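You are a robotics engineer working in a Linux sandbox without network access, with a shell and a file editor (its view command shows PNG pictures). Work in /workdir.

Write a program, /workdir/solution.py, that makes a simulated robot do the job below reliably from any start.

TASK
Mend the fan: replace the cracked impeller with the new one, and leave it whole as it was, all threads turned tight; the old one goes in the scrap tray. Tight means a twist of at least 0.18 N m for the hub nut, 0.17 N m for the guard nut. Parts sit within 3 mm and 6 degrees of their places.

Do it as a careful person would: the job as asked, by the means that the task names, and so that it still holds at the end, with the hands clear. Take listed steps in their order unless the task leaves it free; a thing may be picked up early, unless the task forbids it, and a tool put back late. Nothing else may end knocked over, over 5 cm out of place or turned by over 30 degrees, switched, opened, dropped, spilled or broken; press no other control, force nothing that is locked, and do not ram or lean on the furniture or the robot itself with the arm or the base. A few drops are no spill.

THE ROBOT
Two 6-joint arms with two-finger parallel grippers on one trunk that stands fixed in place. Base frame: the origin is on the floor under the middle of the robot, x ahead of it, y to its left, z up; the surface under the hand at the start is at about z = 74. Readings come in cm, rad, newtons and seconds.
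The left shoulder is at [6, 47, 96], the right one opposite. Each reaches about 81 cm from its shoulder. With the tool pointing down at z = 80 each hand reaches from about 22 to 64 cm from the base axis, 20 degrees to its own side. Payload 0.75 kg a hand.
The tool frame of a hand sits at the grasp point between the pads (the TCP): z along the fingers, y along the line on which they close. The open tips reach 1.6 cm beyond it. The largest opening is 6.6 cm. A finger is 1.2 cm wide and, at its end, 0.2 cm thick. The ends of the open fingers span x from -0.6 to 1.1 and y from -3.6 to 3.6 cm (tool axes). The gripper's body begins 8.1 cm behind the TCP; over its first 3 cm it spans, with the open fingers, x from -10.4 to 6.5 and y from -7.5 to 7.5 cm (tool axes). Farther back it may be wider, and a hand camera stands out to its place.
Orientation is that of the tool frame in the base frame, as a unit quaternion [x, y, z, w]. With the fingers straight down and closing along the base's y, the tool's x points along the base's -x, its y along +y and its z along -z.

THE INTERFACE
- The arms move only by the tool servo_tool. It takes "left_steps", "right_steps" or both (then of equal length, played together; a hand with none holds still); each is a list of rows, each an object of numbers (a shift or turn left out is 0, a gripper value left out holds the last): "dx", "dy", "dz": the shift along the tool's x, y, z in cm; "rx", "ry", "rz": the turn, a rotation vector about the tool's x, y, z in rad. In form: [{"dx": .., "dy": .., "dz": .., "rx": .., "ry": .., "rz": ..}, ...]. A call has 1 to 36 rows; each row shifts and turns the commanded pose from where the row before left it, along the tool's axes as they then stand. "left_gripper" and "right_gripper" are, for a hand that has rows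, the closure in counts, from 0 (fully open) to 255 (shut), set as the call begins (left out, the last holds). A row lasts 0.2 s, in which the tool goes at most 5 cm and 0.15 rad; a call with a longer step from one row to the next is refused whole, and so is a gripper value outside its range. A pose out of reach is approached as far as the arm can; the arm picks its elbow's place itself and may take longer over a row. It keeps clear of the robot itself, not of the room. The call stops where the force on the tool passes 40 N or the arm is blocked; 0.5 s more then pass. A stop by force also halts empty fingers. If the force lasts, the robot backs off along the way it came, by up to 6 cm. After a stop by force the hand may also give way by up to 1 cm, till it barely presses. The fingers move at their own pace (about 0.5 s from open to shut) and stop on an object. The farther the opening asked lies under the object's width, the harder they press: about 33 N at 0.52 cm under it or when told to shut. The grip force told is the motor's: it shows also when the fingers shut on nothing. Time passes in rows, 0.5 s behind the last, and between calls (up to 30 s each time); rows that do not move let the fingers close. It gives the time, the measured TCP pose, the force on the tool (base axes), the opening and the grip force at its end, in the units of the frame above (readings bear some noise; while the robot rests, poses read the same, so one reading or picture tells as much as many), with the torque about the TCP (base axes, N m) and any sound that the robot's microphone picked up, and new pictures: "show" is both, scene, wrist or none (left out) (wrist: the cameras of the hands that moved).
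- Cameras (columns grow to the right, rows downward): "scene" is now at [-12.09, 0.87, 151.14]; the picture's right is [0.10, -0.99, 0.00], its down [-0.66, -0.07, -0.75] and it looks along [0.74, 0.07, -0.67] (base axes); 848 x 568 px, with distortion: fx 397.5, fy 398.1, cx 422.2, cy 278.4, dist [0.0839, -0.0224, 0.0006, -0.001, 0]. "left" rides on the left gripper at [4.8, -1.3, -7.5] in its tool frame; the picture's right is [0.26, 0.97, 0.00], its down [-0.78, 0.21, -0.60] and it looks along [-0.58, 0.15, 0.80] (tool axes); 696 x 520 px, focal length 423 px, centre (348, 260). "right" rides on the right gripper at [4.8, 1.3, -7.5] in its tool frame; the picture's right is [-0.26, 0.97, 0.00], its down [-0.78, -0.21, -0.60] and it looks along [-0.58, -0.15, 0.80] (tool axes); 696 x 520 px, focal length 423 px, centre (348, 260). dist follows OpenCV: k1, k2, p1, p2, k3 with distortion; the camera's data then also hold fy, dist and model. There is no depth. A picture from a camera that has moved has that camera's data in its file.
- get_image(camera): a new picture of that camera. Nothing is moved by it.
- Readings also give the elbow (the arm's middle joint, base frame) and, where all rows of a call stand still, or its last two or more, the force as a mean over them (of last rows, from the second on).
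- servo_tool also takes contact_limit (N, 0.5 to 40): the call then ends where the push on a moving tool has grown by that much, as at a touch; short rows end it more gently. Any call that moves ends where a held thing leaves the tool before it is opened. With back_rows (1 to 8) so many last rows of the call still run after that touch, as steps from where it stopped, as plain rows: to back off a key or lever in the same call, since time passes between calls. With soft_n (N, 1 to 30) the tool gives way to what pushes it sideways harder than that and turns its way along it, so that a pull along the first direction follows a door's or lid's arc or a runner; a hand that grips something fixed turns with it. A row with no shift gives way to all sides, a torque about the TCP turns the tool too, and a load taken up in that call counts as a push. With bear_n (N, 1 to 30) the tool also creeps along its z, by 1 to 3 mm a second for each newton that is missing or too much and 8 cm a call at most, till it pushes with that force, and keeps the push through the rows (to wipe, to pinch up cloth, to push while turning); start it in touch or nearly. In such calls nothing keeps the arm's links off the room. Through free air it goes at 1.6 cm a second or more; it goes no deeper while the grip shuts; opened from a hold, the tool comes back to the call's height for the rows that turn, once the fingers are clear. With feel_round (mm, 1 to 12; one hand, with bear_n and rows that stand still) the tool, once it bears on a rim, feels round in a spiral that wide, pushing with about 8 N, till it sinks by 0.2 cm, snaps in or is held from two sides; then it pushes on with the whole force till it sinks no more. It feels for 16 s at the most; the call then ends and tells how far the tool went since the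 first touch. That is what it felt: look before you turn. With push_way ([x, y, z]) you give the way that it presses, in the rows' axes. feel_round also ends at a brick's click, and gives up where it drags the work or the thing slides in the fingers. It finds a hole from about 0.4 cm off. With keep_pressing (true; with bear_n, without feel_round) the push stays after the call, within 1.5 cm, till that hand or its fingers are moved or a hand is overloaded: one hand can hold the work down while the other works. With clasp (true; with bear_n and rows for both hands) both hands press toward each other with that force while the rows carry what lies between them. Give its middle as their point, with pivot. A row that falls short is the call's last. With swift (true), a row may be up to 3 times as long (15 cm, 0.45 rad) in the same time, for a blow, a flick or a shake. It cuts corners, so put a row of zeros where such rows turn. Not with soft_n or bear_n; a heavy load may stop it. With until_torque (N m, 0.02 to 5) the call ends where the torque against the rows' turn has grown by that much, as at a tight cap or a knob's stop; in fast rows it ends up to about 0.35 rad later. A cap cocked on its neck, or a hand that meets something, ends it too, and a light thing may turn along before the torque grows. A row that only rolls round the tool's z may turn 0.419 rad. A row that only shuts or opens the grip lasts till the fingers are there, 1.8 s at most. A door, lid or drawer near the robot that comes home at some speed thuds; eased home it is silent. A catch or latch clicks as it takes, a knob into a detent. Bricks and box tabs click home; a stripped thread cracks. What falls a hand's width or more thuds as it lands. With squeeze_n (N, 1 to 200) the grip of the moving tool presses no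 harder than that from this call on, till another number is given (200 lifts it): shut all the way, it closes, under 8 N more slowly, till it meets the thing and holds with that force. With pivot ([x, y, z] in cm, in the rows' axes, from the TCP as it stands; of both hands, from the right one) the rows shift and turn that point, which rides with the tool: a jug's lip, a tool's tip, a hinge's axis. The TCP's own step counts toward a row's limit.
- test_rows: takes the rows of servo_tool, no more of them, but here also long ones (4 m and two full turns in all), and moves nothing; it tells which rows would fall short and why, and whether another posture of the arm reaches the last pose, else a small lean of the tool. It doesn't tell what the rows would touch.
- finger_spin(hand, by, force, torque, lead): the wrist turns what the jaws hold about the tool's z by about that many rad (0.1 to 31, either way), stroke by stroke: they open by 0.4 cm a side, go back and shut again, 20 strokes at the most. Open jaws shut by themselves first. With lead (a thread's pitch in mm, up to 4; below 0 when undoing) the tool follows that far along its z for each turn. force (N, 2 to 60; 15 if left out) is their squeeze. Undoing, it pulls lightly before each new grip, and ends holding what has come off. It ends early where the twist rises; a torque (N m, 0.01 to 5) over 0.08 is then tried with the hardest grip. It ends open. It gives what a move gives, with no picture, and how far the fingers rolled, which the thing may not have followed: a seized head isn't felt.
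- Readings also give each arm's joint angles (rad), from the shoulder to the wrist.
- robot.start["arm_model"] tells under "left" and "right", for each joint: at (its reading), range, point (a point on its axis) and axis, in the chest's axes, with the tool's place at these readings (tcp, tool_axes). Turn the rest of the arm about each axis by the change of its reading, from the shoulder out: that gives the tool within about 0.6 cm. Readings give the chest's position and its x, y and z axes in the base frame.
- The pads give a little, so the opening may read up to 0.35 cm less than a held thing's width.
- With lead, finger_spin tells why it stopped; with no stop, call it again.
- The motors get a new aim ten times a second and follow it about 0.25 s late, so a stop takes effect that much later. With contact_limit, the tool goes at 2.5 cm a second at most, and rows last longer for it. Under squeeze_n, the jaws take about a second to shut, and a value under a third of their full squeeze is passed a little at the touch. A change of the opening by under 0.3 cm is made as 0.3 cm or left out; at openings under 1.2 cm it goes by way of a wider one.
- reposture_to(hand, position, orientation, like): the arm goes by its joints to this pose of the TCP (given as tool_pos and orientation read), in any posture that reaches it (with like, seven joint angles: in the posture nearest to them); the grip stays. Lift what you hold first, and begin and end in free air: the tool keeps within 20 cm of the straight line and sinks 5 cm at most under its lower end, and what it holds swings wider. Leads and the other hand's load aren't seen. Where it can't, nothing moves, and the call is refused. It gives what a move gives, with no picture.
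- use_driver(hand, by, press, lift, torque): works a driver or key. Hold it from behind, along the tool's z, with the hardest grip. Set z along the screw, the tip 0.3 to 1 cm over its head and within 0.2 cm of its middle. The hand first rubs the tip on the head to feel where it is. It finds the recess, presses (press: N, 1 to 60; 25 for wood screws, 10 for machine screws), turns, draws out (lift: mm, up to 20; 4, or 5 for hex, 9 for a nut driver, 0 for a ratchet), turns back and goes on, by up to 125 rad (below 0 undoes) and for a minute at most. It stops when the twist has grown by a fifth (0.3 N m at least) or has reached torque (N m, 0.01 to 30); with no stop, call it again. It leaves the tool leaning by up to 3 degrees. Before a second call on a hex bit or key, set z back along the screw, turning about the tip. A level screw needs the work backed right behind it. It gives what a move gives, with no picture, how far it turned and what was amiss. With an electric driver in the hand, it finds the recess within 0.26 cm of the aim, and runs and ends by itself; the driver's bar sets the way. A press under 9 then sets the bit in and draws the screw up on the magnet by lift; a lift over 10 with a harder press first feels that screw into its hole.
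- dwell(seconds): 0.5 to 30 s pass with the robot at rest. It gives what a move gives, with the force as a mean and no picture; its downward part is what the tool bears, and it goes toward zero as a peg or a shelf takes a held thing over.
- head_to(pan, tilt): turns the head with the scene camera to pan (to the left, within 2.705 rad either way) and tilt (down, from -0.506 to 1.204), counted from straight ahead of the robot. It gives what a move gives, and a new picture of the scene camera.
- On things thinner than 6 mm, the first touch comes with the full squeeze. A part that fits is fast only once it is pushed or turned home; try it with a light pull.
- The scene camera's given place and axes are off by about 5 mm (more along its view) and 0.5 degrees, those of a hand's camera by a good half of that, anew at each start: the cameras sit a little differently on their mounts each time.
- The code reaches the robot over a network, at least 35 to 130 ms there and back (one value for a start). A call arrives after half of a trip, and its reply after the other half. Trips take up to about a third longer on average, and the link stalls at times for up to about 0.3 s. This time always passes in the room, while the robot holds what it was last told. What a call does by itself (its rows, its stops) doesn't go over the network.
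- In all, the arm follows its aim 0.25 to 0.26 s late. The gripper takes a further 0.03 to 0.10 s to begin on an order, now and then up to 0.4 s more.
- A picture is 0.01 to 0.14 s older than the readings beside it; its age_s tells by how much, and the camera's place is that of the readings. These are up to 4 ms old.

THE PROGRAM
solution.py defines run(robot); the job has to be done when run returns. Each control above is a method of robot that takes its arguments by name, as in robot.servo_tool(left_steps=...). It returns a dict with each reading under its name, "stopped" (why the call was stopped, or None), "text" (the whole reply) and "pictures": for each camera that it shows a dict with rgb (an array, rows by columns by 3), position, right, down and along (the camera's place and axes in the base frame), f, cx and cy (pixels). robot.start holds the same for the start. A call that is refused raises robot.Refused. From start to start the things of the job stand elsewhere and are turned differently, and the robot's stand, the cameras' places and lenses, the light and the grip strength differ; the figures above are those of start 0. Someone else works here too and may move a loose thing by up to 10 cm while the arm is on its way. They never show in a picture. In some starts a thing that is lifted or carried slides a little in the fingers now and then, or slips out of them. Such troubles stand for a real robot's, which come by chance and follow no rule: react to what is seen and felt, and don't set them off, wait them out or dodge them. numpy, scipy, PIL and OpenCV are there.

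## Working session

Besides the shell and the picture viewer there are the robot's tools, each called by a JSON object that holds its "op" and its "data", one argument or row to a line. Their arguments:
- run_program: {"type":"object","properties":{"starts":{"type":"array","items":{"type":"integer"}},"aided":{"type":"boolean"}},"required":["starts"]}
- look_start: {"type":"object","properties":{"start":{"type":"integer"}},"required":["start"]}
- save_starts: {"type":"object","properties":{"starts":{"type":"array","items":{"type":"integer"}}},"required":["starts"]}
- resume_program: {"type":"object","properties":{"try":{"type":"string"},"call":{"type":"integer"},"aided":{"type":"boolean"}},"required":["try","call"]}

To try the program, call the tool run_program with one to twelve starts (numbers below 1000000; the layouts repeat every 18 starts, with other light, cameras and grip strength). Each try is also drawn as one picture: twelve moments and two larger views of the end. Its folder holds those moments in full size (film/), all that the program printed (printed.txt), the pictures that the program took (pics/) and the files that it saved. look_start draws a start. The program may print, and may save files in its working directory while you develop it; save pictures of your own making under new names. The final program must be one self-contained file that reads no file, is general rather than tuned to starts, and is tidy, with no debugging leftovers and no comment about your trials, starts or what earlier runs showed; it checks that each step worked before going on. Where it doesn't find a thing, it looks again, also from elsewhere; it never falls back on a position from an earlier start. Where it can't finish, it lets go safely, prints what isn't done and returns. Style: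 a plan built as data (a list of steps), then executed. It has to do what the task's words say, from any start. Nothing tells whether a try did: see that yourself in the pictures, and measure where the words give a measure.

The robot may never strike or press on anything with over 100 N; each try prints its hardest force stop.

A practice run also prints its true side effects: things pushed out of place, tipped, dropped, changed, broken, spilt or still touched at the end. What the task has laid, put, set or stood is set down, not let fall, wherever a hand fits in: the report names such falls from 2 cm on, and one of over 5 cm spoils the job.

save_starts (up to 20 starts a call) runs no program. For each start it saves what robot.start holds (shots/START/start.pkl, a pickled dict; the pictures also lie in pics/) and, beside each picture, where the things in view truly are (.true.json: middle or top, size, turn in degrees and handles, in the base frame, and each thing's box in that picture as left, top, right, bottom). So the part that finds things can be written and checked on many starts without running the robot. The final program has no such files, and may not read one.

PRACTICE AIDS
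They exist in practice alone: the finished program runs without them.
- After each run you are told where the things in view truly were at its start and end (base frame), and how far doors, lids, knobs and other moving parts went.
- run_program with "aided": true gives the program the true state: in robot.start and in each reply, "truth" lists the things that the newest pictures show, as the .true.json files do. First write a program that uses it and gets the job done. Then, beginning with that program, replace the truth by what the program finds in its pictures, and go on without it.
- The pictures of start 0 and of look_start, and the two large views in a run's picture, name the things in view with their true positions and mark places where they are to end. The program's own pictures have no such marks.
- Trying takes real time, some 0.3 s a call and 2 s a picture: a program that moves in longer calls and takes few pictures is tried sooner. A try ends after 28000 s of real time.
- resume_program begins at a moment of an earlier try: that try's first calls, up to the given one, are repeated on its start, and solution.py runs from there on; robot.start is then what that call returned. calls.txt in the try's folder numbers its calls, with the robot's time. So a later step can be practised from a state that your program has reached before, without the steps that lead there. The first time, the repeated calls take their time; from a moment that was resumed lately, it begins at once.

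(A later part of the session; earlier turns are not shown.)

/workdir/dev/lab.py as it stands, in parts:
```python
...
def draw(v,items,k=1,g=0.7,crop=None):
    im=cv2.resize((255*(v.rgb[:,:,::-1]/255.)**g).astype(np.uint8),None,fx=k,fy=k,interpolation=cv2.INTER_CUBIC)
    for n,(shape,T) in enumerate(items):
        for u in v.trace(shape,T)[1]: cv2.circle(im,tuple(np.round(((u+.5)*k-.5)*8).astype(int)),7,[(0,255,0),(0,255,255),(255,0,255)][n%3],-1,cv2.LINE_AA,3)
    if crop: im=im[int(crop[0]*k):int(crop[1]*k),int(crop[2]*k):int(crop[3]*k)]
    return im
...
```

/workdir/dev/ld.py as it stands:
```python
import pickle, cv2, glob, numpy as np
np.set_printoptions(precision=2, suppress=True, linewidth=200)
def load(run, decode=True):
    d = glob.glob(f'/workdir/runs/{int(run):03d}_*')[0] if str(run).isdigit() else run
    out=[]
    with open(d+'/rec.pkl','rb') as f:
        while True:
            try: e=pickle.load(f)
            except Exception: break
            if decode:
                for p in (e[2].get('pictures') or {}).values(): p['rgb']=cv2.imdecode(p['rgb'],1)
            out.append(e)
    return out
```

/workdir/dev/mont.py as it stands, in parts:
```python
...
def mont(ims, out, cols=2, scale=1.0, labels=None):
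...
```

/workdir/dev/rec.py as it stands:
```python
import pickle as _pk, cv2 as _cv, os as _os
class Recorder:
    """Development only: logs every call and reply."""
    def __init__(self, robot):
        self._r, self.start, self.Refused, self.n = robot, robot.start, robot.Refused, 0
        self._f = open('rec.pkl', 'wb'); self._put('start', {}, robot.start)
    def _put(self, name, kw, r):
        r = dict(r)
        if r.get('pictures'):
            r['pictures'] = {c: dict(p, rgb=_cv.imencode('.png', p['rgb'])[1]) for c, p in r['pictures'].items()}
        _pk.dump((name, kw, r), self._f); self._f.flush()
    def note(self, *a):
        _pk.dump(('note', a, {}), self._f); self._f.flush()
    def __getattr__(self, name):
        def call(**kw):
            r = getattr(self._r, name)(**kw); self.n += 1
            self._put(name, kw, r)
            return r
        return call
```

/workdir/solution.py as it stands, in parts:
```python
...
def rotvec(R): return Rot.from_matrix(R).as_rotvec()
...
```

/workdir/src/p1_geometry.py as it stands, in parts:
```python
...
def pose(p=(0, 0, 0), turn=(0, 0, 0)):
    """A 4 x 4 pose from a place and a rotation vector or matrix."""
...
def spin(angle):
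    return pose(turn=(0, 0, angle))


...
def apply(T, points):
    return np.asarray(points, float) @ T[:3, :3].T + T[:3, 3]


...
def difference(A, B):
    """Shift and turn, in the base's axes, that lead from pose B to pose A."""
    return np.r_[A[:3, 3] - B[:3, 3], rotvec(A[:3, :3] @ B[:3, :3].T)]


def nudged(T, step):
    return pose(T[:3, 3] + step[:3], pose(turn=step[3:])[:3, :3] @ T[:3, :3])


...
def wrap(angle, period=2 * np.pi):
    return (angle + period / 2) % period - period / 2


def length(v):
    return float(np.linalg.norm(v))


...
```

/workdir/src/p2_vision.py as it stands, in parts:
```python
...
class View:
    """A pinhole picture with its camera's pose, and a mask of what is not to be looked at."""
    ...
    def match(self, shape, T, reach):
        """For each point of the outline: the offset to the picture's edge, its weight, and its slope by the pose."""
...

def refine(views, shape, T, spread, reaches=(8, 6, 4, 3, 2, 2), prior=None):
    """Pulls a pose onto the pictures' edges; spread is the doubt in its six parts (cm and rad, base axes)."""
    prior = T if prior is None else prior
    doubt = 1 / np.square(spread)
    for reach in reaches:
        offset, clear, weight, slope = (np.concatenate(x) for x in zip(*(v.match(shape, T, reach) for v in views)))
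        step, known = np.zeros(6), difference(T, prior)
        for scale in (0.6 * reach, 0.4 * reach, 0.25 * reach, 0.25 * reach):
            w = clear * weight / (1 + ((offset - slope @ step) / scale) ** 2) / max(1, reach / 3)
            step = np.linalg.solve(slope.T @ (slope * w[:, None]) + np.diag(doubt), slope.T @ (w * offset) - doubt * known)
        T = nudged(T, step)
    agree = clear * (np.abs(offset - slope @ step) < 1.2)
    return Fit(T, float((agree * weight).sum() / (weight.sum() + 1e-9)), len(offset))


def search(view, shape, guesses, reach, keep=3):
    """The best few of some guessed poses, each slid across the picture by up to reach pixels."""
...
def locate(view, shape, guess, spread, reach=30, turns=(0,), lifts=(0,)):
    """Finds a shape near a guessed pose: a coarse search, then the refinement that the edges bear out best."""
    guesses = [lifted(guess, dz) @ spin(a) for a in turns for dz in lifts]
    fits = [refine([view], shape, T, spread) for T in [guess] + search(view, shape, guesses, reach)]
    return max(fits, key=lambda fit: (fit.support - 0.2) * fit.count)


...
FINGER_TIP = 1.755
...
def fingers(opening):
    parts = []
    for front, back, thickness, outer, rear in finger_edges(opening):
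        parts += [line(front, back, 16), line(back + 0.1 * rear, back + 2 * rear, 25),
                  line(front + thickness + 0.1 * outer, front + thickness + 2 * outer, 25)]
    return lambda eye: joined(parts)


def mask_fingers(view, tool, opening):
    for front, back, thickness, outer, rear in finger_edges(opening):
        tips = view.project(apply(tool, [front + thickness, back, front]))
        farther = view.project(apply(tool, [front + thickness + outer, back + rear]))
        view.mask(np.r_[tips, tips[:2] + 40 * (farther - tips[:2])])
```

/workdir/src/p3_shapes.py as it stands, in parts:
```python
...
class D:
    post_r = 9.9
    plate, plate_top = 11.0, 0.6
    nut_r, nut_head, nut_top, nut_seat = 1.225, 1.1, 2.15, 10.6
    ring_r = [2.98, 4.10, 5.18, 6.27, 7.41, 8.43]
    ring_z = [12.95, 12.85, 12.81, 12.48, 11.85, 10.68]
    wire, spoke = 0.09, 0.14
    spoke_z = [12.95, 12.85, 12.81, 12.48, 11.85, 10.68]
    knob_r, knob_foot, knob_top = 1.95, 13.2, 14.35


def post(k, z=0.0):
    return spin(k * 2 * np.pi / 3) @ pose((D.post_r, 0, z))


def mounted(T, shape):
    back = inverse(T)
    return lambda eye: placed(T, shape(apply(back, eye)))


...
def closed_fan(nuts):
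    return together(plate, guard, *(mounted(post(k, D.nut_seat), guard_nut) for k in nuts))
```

View /workdir/v/a.png

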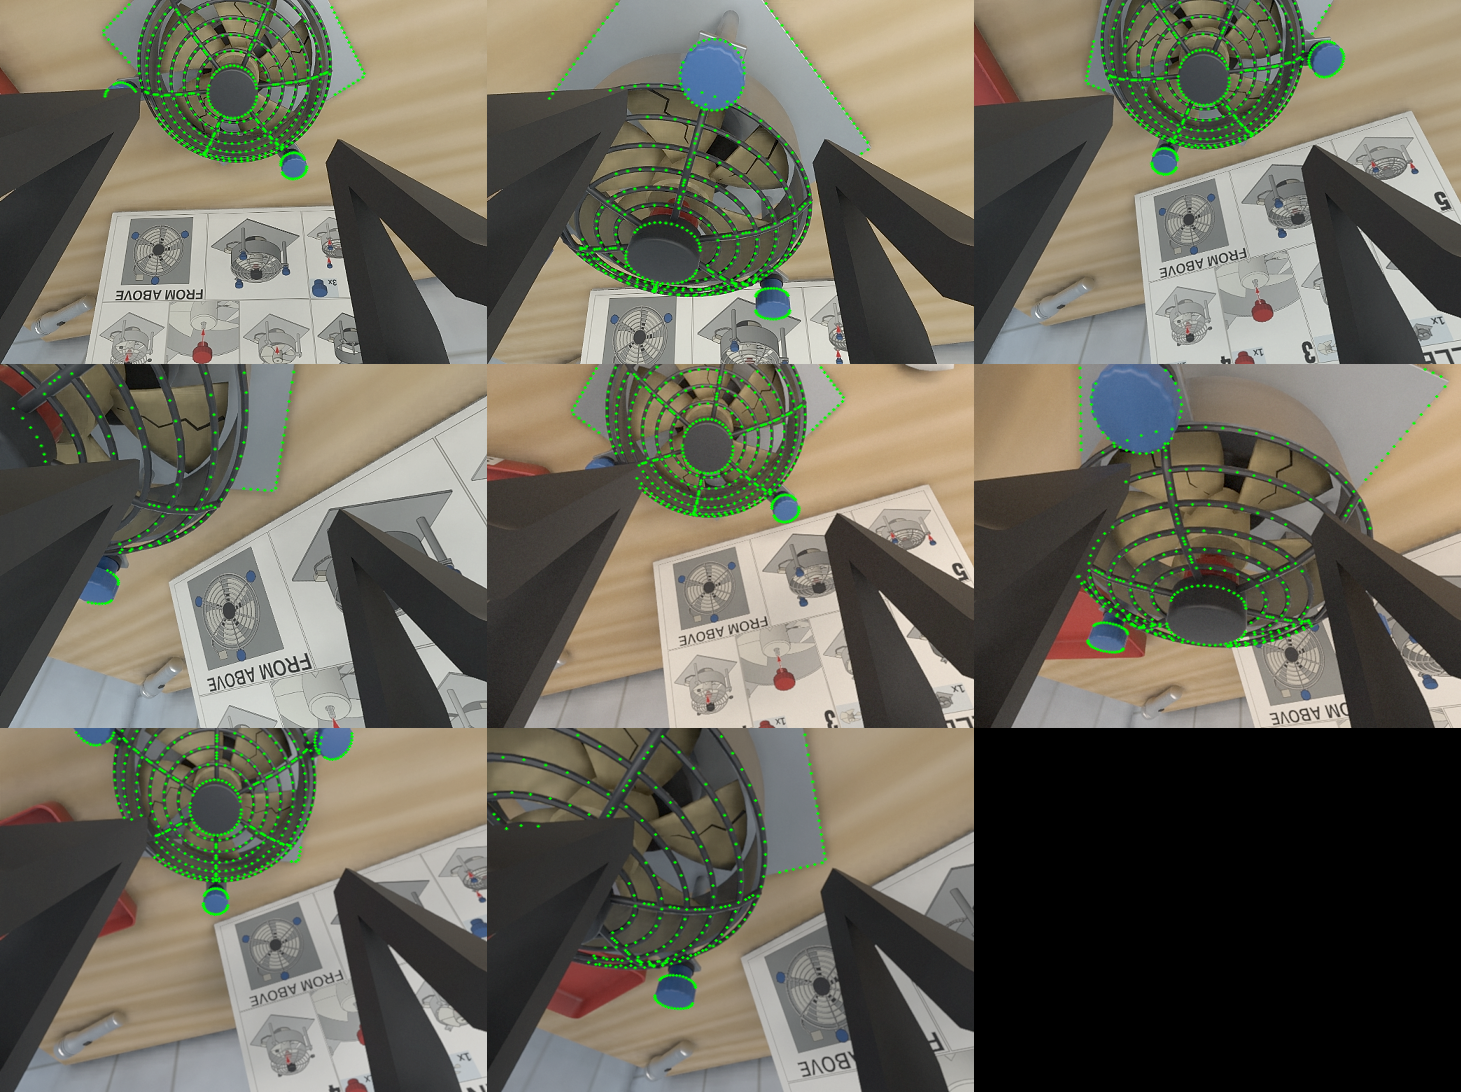

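```bash
cd /workdir && python3 - <<'E'
import re
s=open('src/p2_vision.py').read()
s=s.replace('''def refine(views, shape, T, spread, reaches=(8, 6, 4, 3, 2, 2), prior=None):
    """Pulls a pose onto the pictures' edges; spread is the doubt in its six parts (cm and rad, base axes)."""''','''def refine(sights, T, spread, reaches=(8, 6, 4, 3, 2, 2), prior=None):
    """Pulls a pose onto the edges of (view, shape) pairs; spread is the doubt in its six parts (cm and rad, base axes)."""''')
s=s.replace("zip(*(v.match(shape, T, reach) for v in views))","zip(*(v.match(s, T, reach) for v, s in sights))")
s=s.replace("refine([view], shape, T, spread)","refine([(view, shape)], T, spread)")
open('src/p2_vision.py','w').write(s)
s=open('src/p3_shapes.py').read()
s=s.replace("plate, plate_top = 11.0, 0.6","plate, plate_top = 11.0, 0.7").replace("1.225, 1.1, 2.15, 10.6","1.22, 1.05, 2.15, 10.6")
s=s.replace("[2.98, 4.10, 5.18, 6.27, 7.41, 8.43]","[2.98, 4.08, 5.17, 6.275, 7.41, 8.42]").replace("[12.95, 12.85, 12.81, 12.48, 11.85, 10.68]","[12.94, 12.90, 12.845, 12.49, 11.90, 10.68]").replace("1.95, 13.2, 14.35","1.966, 12.63, 14.38")
open('src/p3_shapes.py','w').write(s)
E
cat > src/p4_hand.py <<'E'
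# ---------------------------------------------------------------- an arm with its hand

JOINTS = [0, 1, 3, 4, 5, 6]                                  # the third reading is a dummy
STICTION = np.array([6, -13, 10, 8, 8, 9]) * 1e-3            # rad that a joint trails by; signs keep the wiggle small
WIDEST = 6.6
ROLL_LIMIT = 2.9


class Trouble(Exception):
    """A step didn't work."""


def camera_pose(picture):
    return pose(picture["position"], np.stack([picture[axis] for axis in ("right", "down", "along")], 1))


class Hand:
    def __init__(self, robot, side):
        self.robot, self.side = robot, side
        model = robot.start["arm_model"][side]
        chest = pose(robot.start["chest position"], np.array(robot.start["chest axes"]).T)
        self.zero = np.array(model["at"])[JOINTS]
        self.points = apply(chest, np.array(model["point"])[JOINTS])
        self.axes = np.array(model["axis"])[JOINTS] @ chest[:3, :3].T
        self.axes /= np.linalg.norm(self.axes, axis=1)[:, None]
        self.rest = chest @ pose(model["tcp"], np.array(model["tool_axes"]).T)
        self.roll_sense = np.sign(self.axes[5] @ self.rest[:3, 2])
        self.shoulder = self.points[0, :2]
        self.read(robot.start)
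        self.aim = self.tool
        self.mount = inverse(self.tool) @ camera_pose(robot.start["pictures"][side])

    def read(self, reply):
        side = self.side
        self.reply = reply
        self.joints = np.array(reply[side + "_joint angles"])[JOINTS]
        self.tool = pose(reply[side + "_tool_pos"], Rotation.from_quat(reply[side + "_orientation"]).as_matrix())
        self.force, self.torque = np.array(reply[side + "_wrist_force"]), np.array(reply[side + "_torque"])
        self.opening = reply[side + "_opening"]

    def forward(self, joints):
        """The tool's pose at these joint angles, and how it changes with each of them."""
        T, axes, points = np.eye(4), [], []
        for axis, point, angle in zip(self.axes, self.points, joints - self.zero):
            axes.append(T[:3, :3] @ axis)
            points.append(apply(T, point))
            T = T @ pose(point, axis * angle) @ pose(-point)
        T = T @ self.rest
        return T, np.r_[np.cross(axes, T[:3, 3] - points).T, np.transpose(axes)]

    def solve(self, T):
        """Joint angles for a pose of the tool."""
        joints = self.joints.copy()
        for _ in range(60):
            now, slope = self.forward(joints)
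            step = np.linalg.lstsq(slope, difference(T, now), rcond=None)[0]
            joints += step * min(1, 0.4 / (np.abs(step).max() + 1e-12))
            if np.abs(step).max() < 1e-5:
                joints[5] = wrap(joints[5])
                return joints
        raise Trouble("a place is out of the %s arm's reach" % self.side)

    def roll_at(self, T):
        """The wrist's roll at a pose, counted about the tool's z."""
        return self.roll_sense * self.solve(T)[5]

    def rolled(self, T, roll):
        """The same place and lean as T, with the wrist at this roll."""
        return T @ spin(roll - self.roll_at(T))

    def play(self, poses, width=None, **how):
        """Runs the commanded pose through these poses; gives the reason if it was stopped."""
        for first in range(0, len(poses), 36):
            rows = []
            for T in poses[first:first + 36]:
                step = inverse(self.aim) @ T
                rows.append(dict(zip(("dx", "dy", "dz", "rx", "ry", "rz"), map(float, np.r_[step[:3, 3], rotvec(step)]))))
                self.aim = T
            order = {self.side + "_steps": rows}
            if width is not None:
                order[self.side + "_gripper"] = int(round(255 * (1 - width / WIDEST)))
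            self.read(self.robot.servo_tool(**order, **how))
            if self.reply["stopped"] or "bear_n" in how or "soft_n" in how:
                self.aim = self.tool
            if self.reply["stopped"]:
                break
        return self.reply["stopped"]

    def way(self, T, step=3.5):
        """Poses on the straight way from the commanded pose to T, the wrist rolling within its range."""
        first, last = self.roll_at(self.aim), self.roll_at(T)
        start = self.aim @ spin(-first)
        change = difference(T @ spin(-last), start)
        turn = length(change[3:]) + abs(last - first)
        count = int(np.ceil(max(length(change[:3]) / step, turn / 0.14, 1)))
        return [nudged(start, change * t) @ spin(first + (last - first) * t) for t in np.arange(1, count + 1) / count]

    def move(self, T, step=3.5, **how):
        return self.play(self.way(T, step), **how)

    def shift(self, by, step=3.5, **how):
        return self.move(pose(by) @ self.aim, step, **how)

    def grip(self, width, **how):
        self.play([self.aim], width, **how)

    def roll(self, to, rise=0.0, rate=0.41, **how):
        angle = to - self.roll_at(self.aim)
        count = int(np.ceil(abs(angle) / rate + 1e-6))
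        return self.play([self.aim @ pose((0, 0, -rise * t), (0, 0, angle * t)) for t in np.arange(1, count + 1) / count], **how)

    def settle(self, T, within=0.1, tries=4, step=3.5, **how):
        """Brings the read pose to T: a dying wiggle frees the joints from their friction, and what is left is corrected."""
        slope = self.forward(self.solve(T))[1]
        for _ in range(tries):
            goal = nudged(self.aim, difference(T, self.tool)) if self.calm else T
            wiggle = [nudged(goal, slope @ STICTION * 1.5 * (1 - 0.08 * i) * (-1) ** i) for i in range(10)]
            if self.play(self.way(goal, step) + wiggle + [goal], **how):
                return False
            self.calm = True
            miss = difference(T, self.tool)
            if length(miss[:3]) < within and length(miss[3:]) < 0.012:
                return True
        return False

    def look(self):
        view = View(self.robot.get_image(camera=self.side)["pictures"][self.side], self.tool @ self.mount)
        mask_fingers(view, self.tool, self.opening)
        return view

    def calibrate(self):
        """Finds where the camera sits on the hand, from the fingers' outlines at two openings."""
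        sights = []
        for width in (WIDEST, 2.4):
            self.grip(width)
            picture = self.robot.get_image(camera=self.side)["pictures"][self.side]
            sights.append((View(picture, np.eye(4)), mounted(inverse(self.mount), fingers(self.opening))))
        spread = (0.3, 0.3, 0.3, 0.006, 0.006, 0.006)
        starts = search(*sights[0], [pose((0, 0, z)) for z in (-0.5, -0.25, 0, 0.25, 0.5)], 45, keep=5)
        fit = max((refine(sights, T, spread, prior=np.eye(4)) for T in starts), key=lambda fit: fit.support)
        self.mount = self.mount @ inverse(fit.pose)
        return fit


E
python3 - <<'E'
s=open('/workdir/src/p4_hand.py').read()
# the standing offset between command and reading is kept between settles
s=s.replace('''            goal = nudged(self.aim, difference(T, self.tool)) if self.calm else T
''','''            goal = nudged(T, self.lag)
''').replace('''            self.calm = True
            miss = difference(T, self.tool)
''','''            miss = difference(T, self.tool)
            self.lag = self.lag + miss
''').replace('''        self.aim = self.tool
        self.mount''','''        self.aim, self.lag = self.tool, np.zeros(6)
        self.mount''')
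open('/workdir/src/p4_hand.py','w').write(s)
E
cat > dev/dbg.py <<'E'
np.set_printoptions(precision=2, suppress=True, linewidth=200)
def show6(d): return '%s %s'%(d[:3],np.degrees(d[3:]).round(1))
def say(h,tag,T=None):
    r=h.reply; extra=r['text'].split('head pan')[1].split('\n',1)[1:]
    print(tag,'#%d'%h.robot.n,'t',r['time_s'],'p',h.tool[:3,3],'err',show6(difference(h.tool,h.aim if T is None else T)),'q6 %.2f'%h.joints[5],'F',h.force,'T',h.torque,'w',h.opening,r['stopped'] or '',extra or '',flush=True)
def things(tr,name): return [t for t in tr or [] if t['name']==name]
def truth(h,*names):
    print('   truth',[(t['name'][-5:],t.get('centre'),t['yaw'],t.get('tilt')) for t in h.robot.truth or [] if t['name'] in names],flush=True)
_look=Hand.look
def _look2(self,tag=''):
    v=_look(self); self.robot.note('pic',tag,v.camera,self.tool,self.opening); return v
Hand.look=_look2
E
python3 - <<'E'
s=open('/workdir/dev/rec.py').read()
s=s.replace("self._put(name, kw, r)\n            return r","self._put(name, kw, r)\n            if r.get('pictures'): self.truth=r.get('truth')\n            return r")
s=s.replace("self._f = open","self.truth=robot.start.get('truth'); self._f = open")
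open('/workdir/dev/rec.py','w').write(s)
E
python3 -c "
import pickle;d=pickle.load(open('shots/1/start.pkl','rb'));print(d.keys());print(d['chest position'],d['chest axes'],d['arm_model']['left']['point'],d['arm_model']['left']['range'])"
cat > dev/e8.py <<'E'
FANSP=(1,1,1,.06,.06,.1)
def run(robot):
    robot=Recorder(robot)
    L,R=Hand(robot,'left'),Hand(robot,'right')
    R.move(pose((30,-40,105))@spin(np.pi)@DOWNWARD)
    fr=things(robot.start['truth'],'fan frame')[0];fan=pose(np.r_[fr['centre'][:2],74],(0,0,np.radians(fr['yaw']+90)))
    L.move(L.rolled(pose((38,45,98))@DOWNWARD,0))
    f=L.calibrate();print('cal',show6(difference(f.pose,np.eye(4))),f.support)
    L.move(L.rolled(pose(fan[:3,3]+[0,0,28])@DOWNWARD,0),width=3.2)
    f=locate(L.look('top'),closed_fan((0,1,2)),fan,FANSP,60,(-.08,0,.08),(-1,0,1));fan=f.pose;print('fan',f.support)
    k=1
    def at(z): return fan@post(k,z+FINGER_TIP)@spin(np.pi)@DOWNWARD
    for z in (15,13.3,12.1):
        T=at(z);L.settle(T,0.12);say(L,'settle',T)
        f=locate(L.look('nut'),closed_fan((0,1,2)),fan,FANSP,15);print('fan',f.support,show6(difference(f.pose@post(k,12),fan@post(k,12))));fan=f.pose
    T=at(12.1);L.settle(T,0.08);say(L,'settle',T)
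    for n in range(12):
        L.grip(3.15);L.roll(2.85);say(L,'back')
        L.grip(0);say(L,'grip');L.roll(-2.85,rise=0.09);say(L,'turn')
        L.look('turn');truth(L,'guard nut','fan frame')
        if n>=4:
            A=L.aim;z0=L.tool[2,3]
            L.shift((0,0,1.5),0.5);say(L,'pull');L.look('pull');truth(L,'guard nut','fan frame')
            if L.tool[2,3]-z0>0.5: break
            L.move(A);say(L,'down')
    L.shift((0,0,2),0.5);say(L,'lift');L.look('lift');truth(L,'guard nut','fan frame')
    L.shift((0,0,2),0.5);say(L,'lift');L.look('lift');truth(L,'guard nut','fan frame')
E
cat > mk.sh <<'E'
#!/bin/bash
# mk.sh dev/eN.py : experiment build
cd /workdir; cat dev/rec.py src/p[1-4]*.py dev/dbg.py "$@" > solution.py; python3 -c "import solution"
E
chmod +x mk.sh; ./mk.sh dev/e8.py
```

```text
dict_keys(['stopped', 'text', 'time_s', 'left_tool_pos', 'left_orientation', 'left_wrist_force', 'left_torque', 'left_opening', 'left_grip_force', 'left_joint angles', 'left_elbow', 'right_tool_pos', 'right_orientation', 'right_wrist_force', 'right_torque', 'right_opening', 'right_grip_force', 'right_joint angles', 'right_elbow', 'chest position', 'chest axes', 'head pan, tilt', 'pictures', 'arm_model'])
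[0.01, 0.02, 95.99] [[1.0, 0.0004, 0.0], [-0.0004, 1.0, 0.0], [0.0, 0.0, 1.0]] [[6.0, 47.0, -4.81], [6.0, 47.0, 0.0], [6.0, 47.0, 0.0], [6.46, 46.66, 30.58], [22.33, 34.94, 33.84], [30.27, 29.08, 35.47], [30.13, 29.18, 25.0]] [[-3.05433, 3.05433], [-1.81514, 1.22173], [0.0, 0.0], [0.03491, 3.10669], [-3.05433, 3.05433], [-1.8326, 2.19911], [-3.05433, 3.05433]]
```

{"op": "run_program", "data": {
  "starts": [1],
  "aided": true
}}

```text
start 1: the program ran to its end; ended at 106 s after 65 calls; force stops 0; side effects: none; picture: runs/009_start1/film.png
truly, at the start (base frame, cm): fan frame middle [41.7, 22.0, 79.7], turned -71.0 degrees; new impeller middle [52.4, 58.6, 76.0], turned 141.0 degrees; fan guard middle [42.7, 22.3, 86.3], turned -71.0 degrees; hub nut middle [41.7, 22.0, 85.0], turned -71.0 degrees; guard nut middle [51.1, 25.1, 85.7], turned -71.0 degrees; guard nut middle [34.3, 28.5, 85.7], turned -71.0 degrees; guard nut middle [39.7, 12.3, 85.7], turned -71.0 degrees; cracked impeller middle [41.7, 22.0, 81.8], turned -71.0 degrees; fan scrap top [37.0, -15.7, 74.4], turned -89.0 degrees; scrap tray middle [37.0, -15.7, 75.7], turned -89.0 degrees; leaflet middle [73.5, 12.2, 87.3], turned -105.0 degrees
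truly, at the end (base frame, cm): fan frame middle [42.5, 22.7, 79.7], turned -79.0 degrees; new impeller middle [52.4, 58.6, 76.0], turned 141.0 degrees; fan guard middle [43.5, 22.9, 86.3], turned -79.0 degrees; hub nut middle [42.5, 22.7, 85.0], turned -79.0 degrees; guard nut middle [52.2, 24.6, 85.7], turned -79.0 degrees; guard nut middle [35.9, 30.1, 86.2], turned -129.0 degrees; guard nut middle [39.3, 13.3, 85.7], turned -79.0 degrees; cracked impeller middle [42.5, 22.7, 81.8], turned -79.0 degrees; fan scrap top [37.0, -15.7, 74.4], turned -89.0 degrees; scrap tray middle [37.0, -15.7, 75.7], turned -89.0 degrees; leaflet middle [73.5, 12.2, 87.3], turned -105.0 degrees
-0.   -0.12  0.12] [0.2 0.3 0.5] q6 -2.84 F [ 0.1 -0.2 -0.8] T [0.04 0.03 0.03] w 3.16  
grip #49 t 87.6 p [34.23 28.56 88.37] err [0.07 0.   0.11] [ 0.3  0.2 -0.1] q6 -2.85 F [ 1.1 -0.3 -0.6] T [0.04 0.06 0.03] w 2.18  
turn #50 t 91.0 p [34.07 28.32 88.46] err [-0.09 -0.24  0.11] [-0.1  0.  -1.3] q6 2.83 F [ 2.7 -0.8 -8.1] T [-0.13 -0.1  -0.05] w 2.18  
   truth [('frame', [41.2, 22.3, 79.7], -71.0, 0), ('d nut', [50.6, 25.5, 85.7], -71.0, 0), ('d nut', [33.8, 28.8, 86.1], 109.0, 0), ('d nut', [39.3, 12.6, 85.7], -71.0, 0)]
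pull #52 t 92.3 p [33.68 28.61 88.74] err [-0.48  0.05 -1.11] [ 1.   1.5 -0.9] q6 2.84 F [  4.2  -2.8 -16.4] T [-0.06 -0.2  -0.07] w 2.18  
   truth [('frame', [40.8, 22.7, 79.8], -71.0, 1), ('d nut', [50.2, 25.8, 85.8], -71.0, 1), ('d nut', [33.4, 29.1, 86.4], 109.0, 1), ('d nut', [38.8, 12.9, 85.7], -71.0, 1)]
down #54 t 93.2 p [33.65 28.77 88.43] err [-0.51  0.21  0.08] [ 0.8  1.3 -0.8] q6 2.84 F [-4.4  4.7  0.2] T [ 0.03  0.25 -0.04] w 2.18  
back #56 t 97.5 p [33.47 28.6  88.58] err [-0.69  0.04  0.23] [0.6 1.5 0.7] q6 -2.83 F [-6.1  2.6  4.6] T [0.15 0.16 0.17] w 3.24  
grip #57 t 98.5 p [34.02 28.47 88.7 ] err [-0.14 -0.09  0.35] [ 0.3  0.1 -0.2] q6 -2.85 F [-1.3  1.1  0.6] T [ 0.05 -0.01  0.  ] w 0.0  
turn #58 t 101.9 p [34.17 28.47 88.75] err [ 0.01 -0.09  0.31] [ 0.1  0.  -1.1] q6 2.83 F [-0.4  0.3 -0.2] T [ 0.03 -0.01 -0.03] w 0.0  
   truth [('frame', [42.5, 22.7, 79.7], -79.0, 0), ('d nut', [52.2, 24.6, 85.7], -79.0, 0), ('d nut', [35.9, 30.1, 86.2], -129.0, 0), ('d nut', [39.3, 13.3, 85.7], -79.0, 0)]
pull #60 t 103.1 p [34.02 28.59 89.76] err [-0.14  0.03 -0.18] [ 0.6  0.9 -0.8] q6 2.84 F [ 0.   0.7 -1.3] T [-0.02 -0.07 -0.02] w 0.0  
   truth [('frame', [42.5, 22.7, 79.7], -79.0, 0), ('d nut', [52.2, 24.6, 85.7], -79.0, 0), ('d nut', [35.9, 30.1, 86.2], -129.0, 0), ('d nut', [39.3, 13.3, 85.7], -79.0, 0)]
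lift #62 t 104.6 p [33.96 28.6  91.74] err [-0.2   0.04 -0.2 ] [ 0.6  0.9 -0.7] q6 2.84 F [ 0.4 -0.4 -0.6] T [-0.02 -0.04 -0.05] w 0.0  
   truth [('frame', [42.5, 22.7, 79.7], -79.0, 0), ('d nut', [52.2, 24.6, 85.7], -79.0, 0), ('d nut', [35.9, 30.1, 86.2], -129.0, 0), ('d nut', [39.3, 13.3, 85.7], -79.0, 0)]
lift #64 t 106.1 p [34.05 28.58 93.76] err [-0.11  0.02 -0.18] [ 0.6  0.8 -0.7] q6 2.84 F [-0.8 -0.5 -0.5] T [ 0.   -0.01 -0.04] w 0.0  
   truth [('frame', [42.5, 22.7, 79.7], -79.0, 0), ('d nut', [52.2, 24.6, 85.7], -79.0, 0), ('d nut', [35.9, 30.1, 86.2], -129.0, 0), ('d nut', [39.3, 13.3, 85.7], -79.0, 0)]
```

```bash
cd /workdir && cut -c1-220 runs/009_start1/printed.txt | head -45; python3 dev/sh.py 9 2:14 -c 0,400,130,560 -n 4 -s 0.85
```

```text
cal [-0.19 -0.15 -0.4 ] [-0.1  0.1  0.3] 0.9947484837750845
fan 0.8872319270903184
settle #9 t 17.5 p [34.72 28.49 90.45] err [-0.06 -0.04 -0.01] [ 0.   0.2 -0.4] q6 2.97 F [ 0.6 -0.2 -0.2] T [0.   0.06 0.04] w 3.24  
fan 0.7485155175710579 [-0.52 -0.14  0.2 ] [-1.  -0.5 -0.1]
settle #12 t 23.7 p [34.23 28.39 88.96] err [-0.03 -0.07  0.  ] [ 0.2 -0.1 -0.1] q6 2.98 F [ 0.7 -0.4 -0.8] T [-0.01  0.08  0.03] w 3.24  
fan 0.7035398516094845 [-0.02 -0.06  0.02] [-0.9 -0.1  0.2]
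settle #14 t 26.8 p [34.25 28.41 87.76] err [-0.02 -0.01 -0.01] [-0.1 -0.1 -0. ] q6 2.96 F [ 0.6 -1.3  0.3] T [0.   0.05 0.01] w 3.24  
fan 0.7238514942666432 [-0.03  0.02 -0.  ] [ 0.7  0.2 -0.3]
settle #18 t 35.9 p [34.23 28.45 87.78] err [-0.01  0.03  0.01] [0.1 0.2 0.3] q6 2.98 F [-0.7 -0.6  0.4] T [ 0.02 -0.01  0.04] w 3.24  
back #20 t 40.3 p [34.26 28.44 87.78] err [ 0.09 -0.12 -0.03] [-0.1  0.1  0.6] q6 -2.84 F [ 0.8 -0.1  0.4] T [0.01 0.03 0.05] w 3.24  
grip #21 t 41.3 p [34.25 28.4  87.78] err [ 0.08 -0.16 -0.03] [-0.1  0.1  0. ] q6 -2.85 F [ 0.9 -1.3  0. ] T [ 0.09 -0.1   0.11] w 2.26  
turn #22 t 44.6 p [34.28 28.38 87.9 ] err [ 0.11 -0.18 -0.  ] [-0.  -0.  -1.2] q6 2.83 F [-0.2 -1.6  0.2] T [ 0.11 -0.24 -0.03] w 2.26  
   truth [('frame', [41.7, 22.0, 79.7], -72.0, 0), ('d nut', [51.1, 25.1, 85.7], -72.0, 0), ('d nut', [34.3, 28.6, 85.7], -6.0, 0), ('d nut', [39.7, 12.3, 85.7], -72.0, 0)]
back #25 t 49.1 p [34.23 28.4  87.91] err [ 0.06 -0.16  0.01] [-0.1  0.1  0.5] q6 -2.84 F [ 0.2 -1.2 -0.4] T [0.   0.02 0.01] w 3.16  
grip #26 t 50.1 p [34.22 28.41 87.93] err [ 0.05 -0.15  0.03] [-0.1  0.2 -0.3] q6 -2.85 F [ 1.5 -0.4 -0.2] T [ 0.17 -0.01  0.06] w 2.26  
turn #27 t 53.5 p [34.26 28.43 88.  ] err [ 0.09 -0.13  0.01] [ 0.1  0.  -0.8] q6 2.84 F [-0.6 -0.2  2.8] T [ 0.07 -0.15 -0.06] w 2.26  
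   truth [('frame', [41.7, 22.0, 79.7], -72.0, 0), ('d nut', [51.1, 25.1, 85.7], -72.0, 0), ('d nut', [34.3, 28.6, 85.8], -40.0, 0), ('d nut', [39.7, 12.3, 85.7], -72.0, 0)]
back #30 t 57.9 p [34.24 28.38 87.98] err [ 0.07 -0.18 -0.01] [-0.1  0.1  0.1] q6 -2.85 F [-0.4 -0.3 -0.4] T [-0.02 -0.05 -0.03] w 3.16  
grip #31 t 59.0 p [34.17 28.39 87.98] err [ 0.   -0.17 -0.01] [ 0.1  0.3 -0.2] q6 -2.85 F [ 0.3 -1.8 -0.7] T [ 0.06 -0.02  0.05] w 2.26  
turn #32 t 62.4 p [34.23 28.45 88.11] err [ 0.06 -0.11  0.03] [ 0.2  0.2 -1.3] q6 2.83 F [-0.3 -1.2  2.1] T [ 0.2  -0.17 -0.06] w 2.26  
   truth [('frame', [41.7, 22.0, 79.7], -72.0, 0), ('d nut', [51.1, 25.1, 85.7], -72.0, 0), ('d nut', [34.3, 28.5, 85.9], -75.0, 0), ('d nut', [39.7, 12.3, 85.7], -72.0, 0)]
back #35 t 66.9 p [34.26 28.4  88.13] err [ 0.09 -0.16  0.05] [-0.1  0.2  0.3] q6 -2.84 F [ 0.9 -0.4 -0.8] T [ 0.01 -0.04  0.01] w 3.16  
grip #36 t 67.8 p [34.22 28.39 88.11] err [ 0.05 -0.17  0.03] [-0.1  0.2 -0.1] q6 -2.85 F [ 0.8 -1.2  0. ] T [-0.01  0.06  0.03] w 2.26  
turn #37 t 71.3 p [34.26 28.38 88.24] err [ 0.1  -0.18  0.07] [ 0.1  0.  -1. ] q6 2.84 F [ 1.1 -0.9 -0.1] T [ 0.13 -0.21 -0.08] w 2.26  
   truth [('frame', [41.7, 22.0, 79.7], -72.0, 0), ('d nut', [51.1, 25.1, 85.7], -72.0, 0), ('d nut', [34.3, 28.5, 86.0], -109.0, 0), ('d nut', [39.7, 12.3, 85.7], -72.0, 0)]
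back #40 t 75.8 p [34.18 28.43 88.26] err [ 0.02 -0.13  0.09] [0.1 0.3 0.5] q6 -2.84 F [-0.5 -0.7  0.1] T [-0.05 -0.01  0.  ] w 3.16  
grip #41 t 76.8 p [34.17 28.41 88.26] err [ 0.01 -0.15  0.09] [0.2 0.1 0. ] q6 -2.85 F [ 0.3 -1.4 -0.4] T [0.06 0.04 0.07] w 2.26  
turn #42 t 80.1 p [34.21 28.48 88.36] err [ 0.05 -0.08  0.1 ] [ 0.2  0.2 -0.8] q6 2.84 F [ 0.2 -1.4  0.2] T [ 0.12 -0.13 -0.02] w 2.26  
   truth [('frame', [41.7, 22.0, 79.7], -72.0, 0), ('d nut', [51.1, 25.1, 85.7], -72.0, 0), ('d nut', [34.3, 28.6, 86.1], -144.0, 0), ('d nut', [39.7, 12.3, 85.7], -72.0, 0)]
pull #44 t 81.4 p [33.84 28.71 88.53] err [-0.32  0.15 -1.23] [ 1.2  1.5 -0.4] q6 2.85 F [  4.2  -3.1 -16.6] T [ 0.   -0.17 -0.03] w 2.26  
   truth [('frame', [41.3, 22.3, 79.8], -72.0, 1), ('d nut', [50.7, 25.4, 85.8], -72.0, 1), ('d nut', [33.9, 28.8, 86.2], -144.0, 0), ('d nut', [39.3, 12.6, 85.7], -72.0, 1)]
down #46 t 82.3 p [33.84 28.81 88.35] err [-0.32  0.25  0.09] [ 1.1  1.3 -0.3] q6 2.85 F [-4.3  3.6  5.9] T [ 0.09  0.33 -0.03] w 2.26  
back #48 t 86.6 p [34.16 28.44 88.38] err [-0.   -0.12  0.12] [0.2 0.3 0.5] q6 -2.84 F [ 0.1 -0.2 -0.8] T [0.04 0.03 0.03] w 3.16  
grip #49 t 87.6 p [34.23 28.56 88.37] err [0.07 0.   0.11] [ 0.3  0.2 -0.1] q6 -2.85 F [ 1.1 -0.3 -0.6] T [0.04 0.06 0.03] w 2.18  
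turn #50 t 91.0 p [34.07 28.32 88.46] err [-0.09 -0.24  0.11] [-0.1  0.  -1.3] q6 2.83 F [ 2.7 -0.8 -8.1] T [-0.13 -0.1  -0.05] w 2.18  
   truth [('frame', [41.2, 22.3, 79.7], -71.0, 0), ('d nut', [50.6, 25.5, 85.7], -71.0, 0), ('d nut', [33.8, 28.8, 86.1], 109.0, 0), ('d nut', [39.3, 12.6, 85.7], -71.0, 0)]
pull #52 t 92.3 p [33.68 28.61 88.74] err [-0.48  0.05 -1.11] [ 1.   1.5 -0.9] q6 2.84 F [  4.2  -2.8 -16.4] T [-0.06 -0.2  -0.07] w 2.18  
   truth [('frame', [40.8, 22.7, 79.8], -71.0, 1), ('d nut', [50.2, 25.8, 85.8], -71.0, 1), ('d nut', [33.4, 29.1, 86.4], 109.0, 1), ('d nut', [38.8, 12.9, 85.7], -71.0, 1)]
down #54 t 93.2 p [33.65 28.77 88.43] err [-0.51  0.21  0.08] [ 0.8  1.3 -0.8] q6 2.84 F [-4.4  4.7  0.2] T [ 0.03  0.25 -0.04] w 2.18  
back #56 t 97.5 p [33.47 28.6  88.58] err [-0.69  0.04  0.23] [0.6 1.5 0.7] q6 -2.83 F [-6.1  2.6  4.6] T [0.15 0.16 0.17] w 3.24  
grip #57 t 98.5 p [34.02 28.47 88.7 ] err [-0.14 -0.09  0.35] [ 0.3  0.1 -0.2] q6 -2.85 F [-1.3  1.1  0.6] T [ 0.05 -0.01  0.  ] w 0.0  
turn #58 t 101.9 p [34.17 28.47 88.75] err [ 0.01 -0.09  0.31] [ 0.1  0.  -1.1] q6 2.83 F [-0.4  0.3 -0.2] T [ 0.03 -0.01 -0.03] w 0.0  
   truth [('frame', [42.5, 22.7, 79.7], -79.0, 0), ('d nut', [52.2, 24.6, 85.7], -79.0, 0), ('d nut', [35.9, 30.1, 86.2], -129.0, 0), ('d nut', [39.3, 13.3, 85.7], -79.0, 0)]
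pull #60 t 103.1 p [34.02 28.59 89.76] err [-0.14  0.03 -0.18] [ 0.6  0.9 -0.8] q6 2.84 F [ 0.   0.7 -1.3] T [-0.02 -0.07 -0.02] w 0.0  
   truth [('frame', [42.5, 22.7, 79.7], -79.0, 0), ('d nut', [52.2, 24.6, 85.7], -79.0, 0), ('d nut', [35.9, 30.1, 86.2], -129.0, 0), ('d nut', [39.3, 13.3, 85.7], -79.0, 0)]
```

View /workdir/v/a.png

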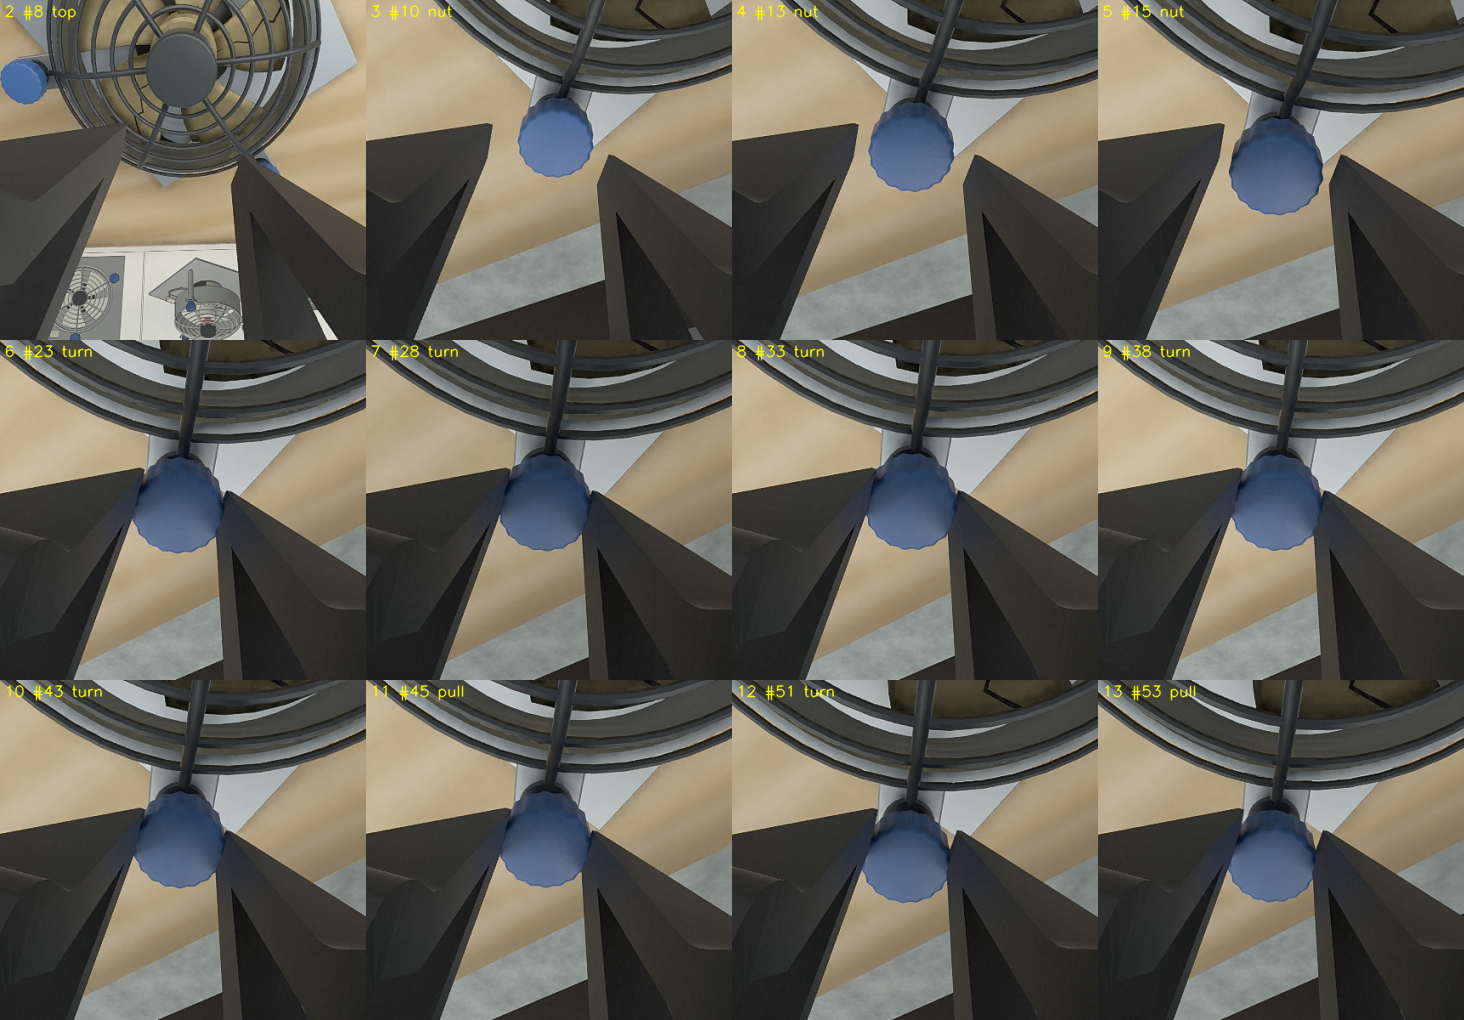

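```bash
cd /workdir && cat >> dev/lab.py <<'E'
def views(run,side='left'):
    """recorded hand views with calibrated cameras"""
    E=load(run);out=[];n=0
    for i,(nm,kw,r) in enumerate(E):
        if nm not in('note','start'): n+=1
        if nm=='note' and kw[0]=='pic' and len(kw)>2:
            pr=E[i-1][2];cam=list(pr['pictures'])[0]
            if cam!=side: continue
            v=View(pr['pictures'][cam],kw[2]);v.tag,v.tool,v.opening,v.n,v.truth=kw[1],kw[3],kw[4],n,pr.get('truth')
            mask_fingers(v,v.tool,v.opening);out.append(v)
    return out
E
python3 - <<'E'
s=open('/workdir/dev/lab.py').read()
open('/workdir/dev/lab.py','w').write(s)
E
cat > dev/t2.py <<'E'
from lab import *
V=views(9);ims=[]
for v in V[1:12]:
    h={10:3.5,13:1.8,15:0.6}.get(v.n,0)
    g=v.tool@pose((0,0,FINGER_TIP+1.5+h-(0.6 if h else 0)))@DOWNWARD
    f=locate(v,guard_nut,g,(.5,.5,.5,.01,.01,.01),21)
    f2=refine([(v,guard_nut)],f.pose,(.5,.5,.5,.2,.2,.01))
    rel=inverse(v.tool)@f.pose@DOWNWARD;rel2=inverse(v.tool)@f2.pose@DOWNWARD
    print(v.n,v.tag,'%.2f %d'%(f.support,f.count),'world',f.pose[:3,3],'rel',rel[:3,3],'| free',show6(difference(rel2,np.eye(4))),'%.2f'%f2.support)
    ims.append(draw(v,[(guard_nut,f.pose)],2.2,crop=(80,240,250,420)))
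mont(ims,'v/a.png',4)
E
python3 dev/t2.py
```

```text
10 nut 0.97 36 world [34.31 28.48 84.42] rel [-0.31  0.39  6.02] | free [-0.38  0.41  5.96] [-1.1 -4.2  0.1] 0.97
13 nut 0.92 36 world [34.3  28.42 84.41] rel [-0.07  0.    4.55] | free [-0.15  0.03  4.5 ] [-1.2 -4.1  0. ] 0.94
15 nut 0.88 36 world [34.27 28.41 84.41] rel [-0.11 -0.    3.35] | free [-0.2   0.01  3.33] [-0.5 -3.8 -0. ] 0.90
23 turn 0.87 24 world [34.3  28.43 84.46] rel [-0.11 -0.    3.44] | free [-0.23 -0.    3.4 ] [ 0.1 -5.9  0.1] 0.91
28 turn 0.87 24 world [34.32 28.43 84.56] rel [-0.03 -0.    3.44] | free [-0.15 -0.02  3.42] [ 0.2 -5.3  0.1] 0.83
33 turn 0.75 24 world [34.3  28.45 84.62] rel [-0.02 -0.01  3.49] | free [-0.12  0.    3.46] [-0.7 -4.9  0.1] 0.83
38 turn 0.87 24 world [34.33 28.38 84.8 ] rel [-0.02 -0.01  3.44] | free [-0.17  0.05  3.42] [-2.2 -6.2  0.1] 0.87
43 turn 0.83 24 world [34.28 28.46 84.82] rel [ 0.01 -0.    3.54] | free [-0.07 -0.02  3.52] [ 1.  -3.3  0.1] 0.87
45 pull 0.87 24 world [33.83 28.75 84.95] rel [-0.    0.    3.58] | free [-0.07 -0.02  3.55] [ 0.9 -3.1  0. ] 0.87
51 turn 0.87 24 world [33.82 28.71 84.93] rel [-0.54 -0.01  3.52] | free [-0.63  0.01  3.53] [-0.7 -3.5  0. ] 0.91
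53 pull 0.87 24 world [33.35 29.07 85.2 ] rel [-0.54 -0.01  3.54] | free [-0.6  -0.    3.56] [-0.3 -2.3  0. ] 0.92
```

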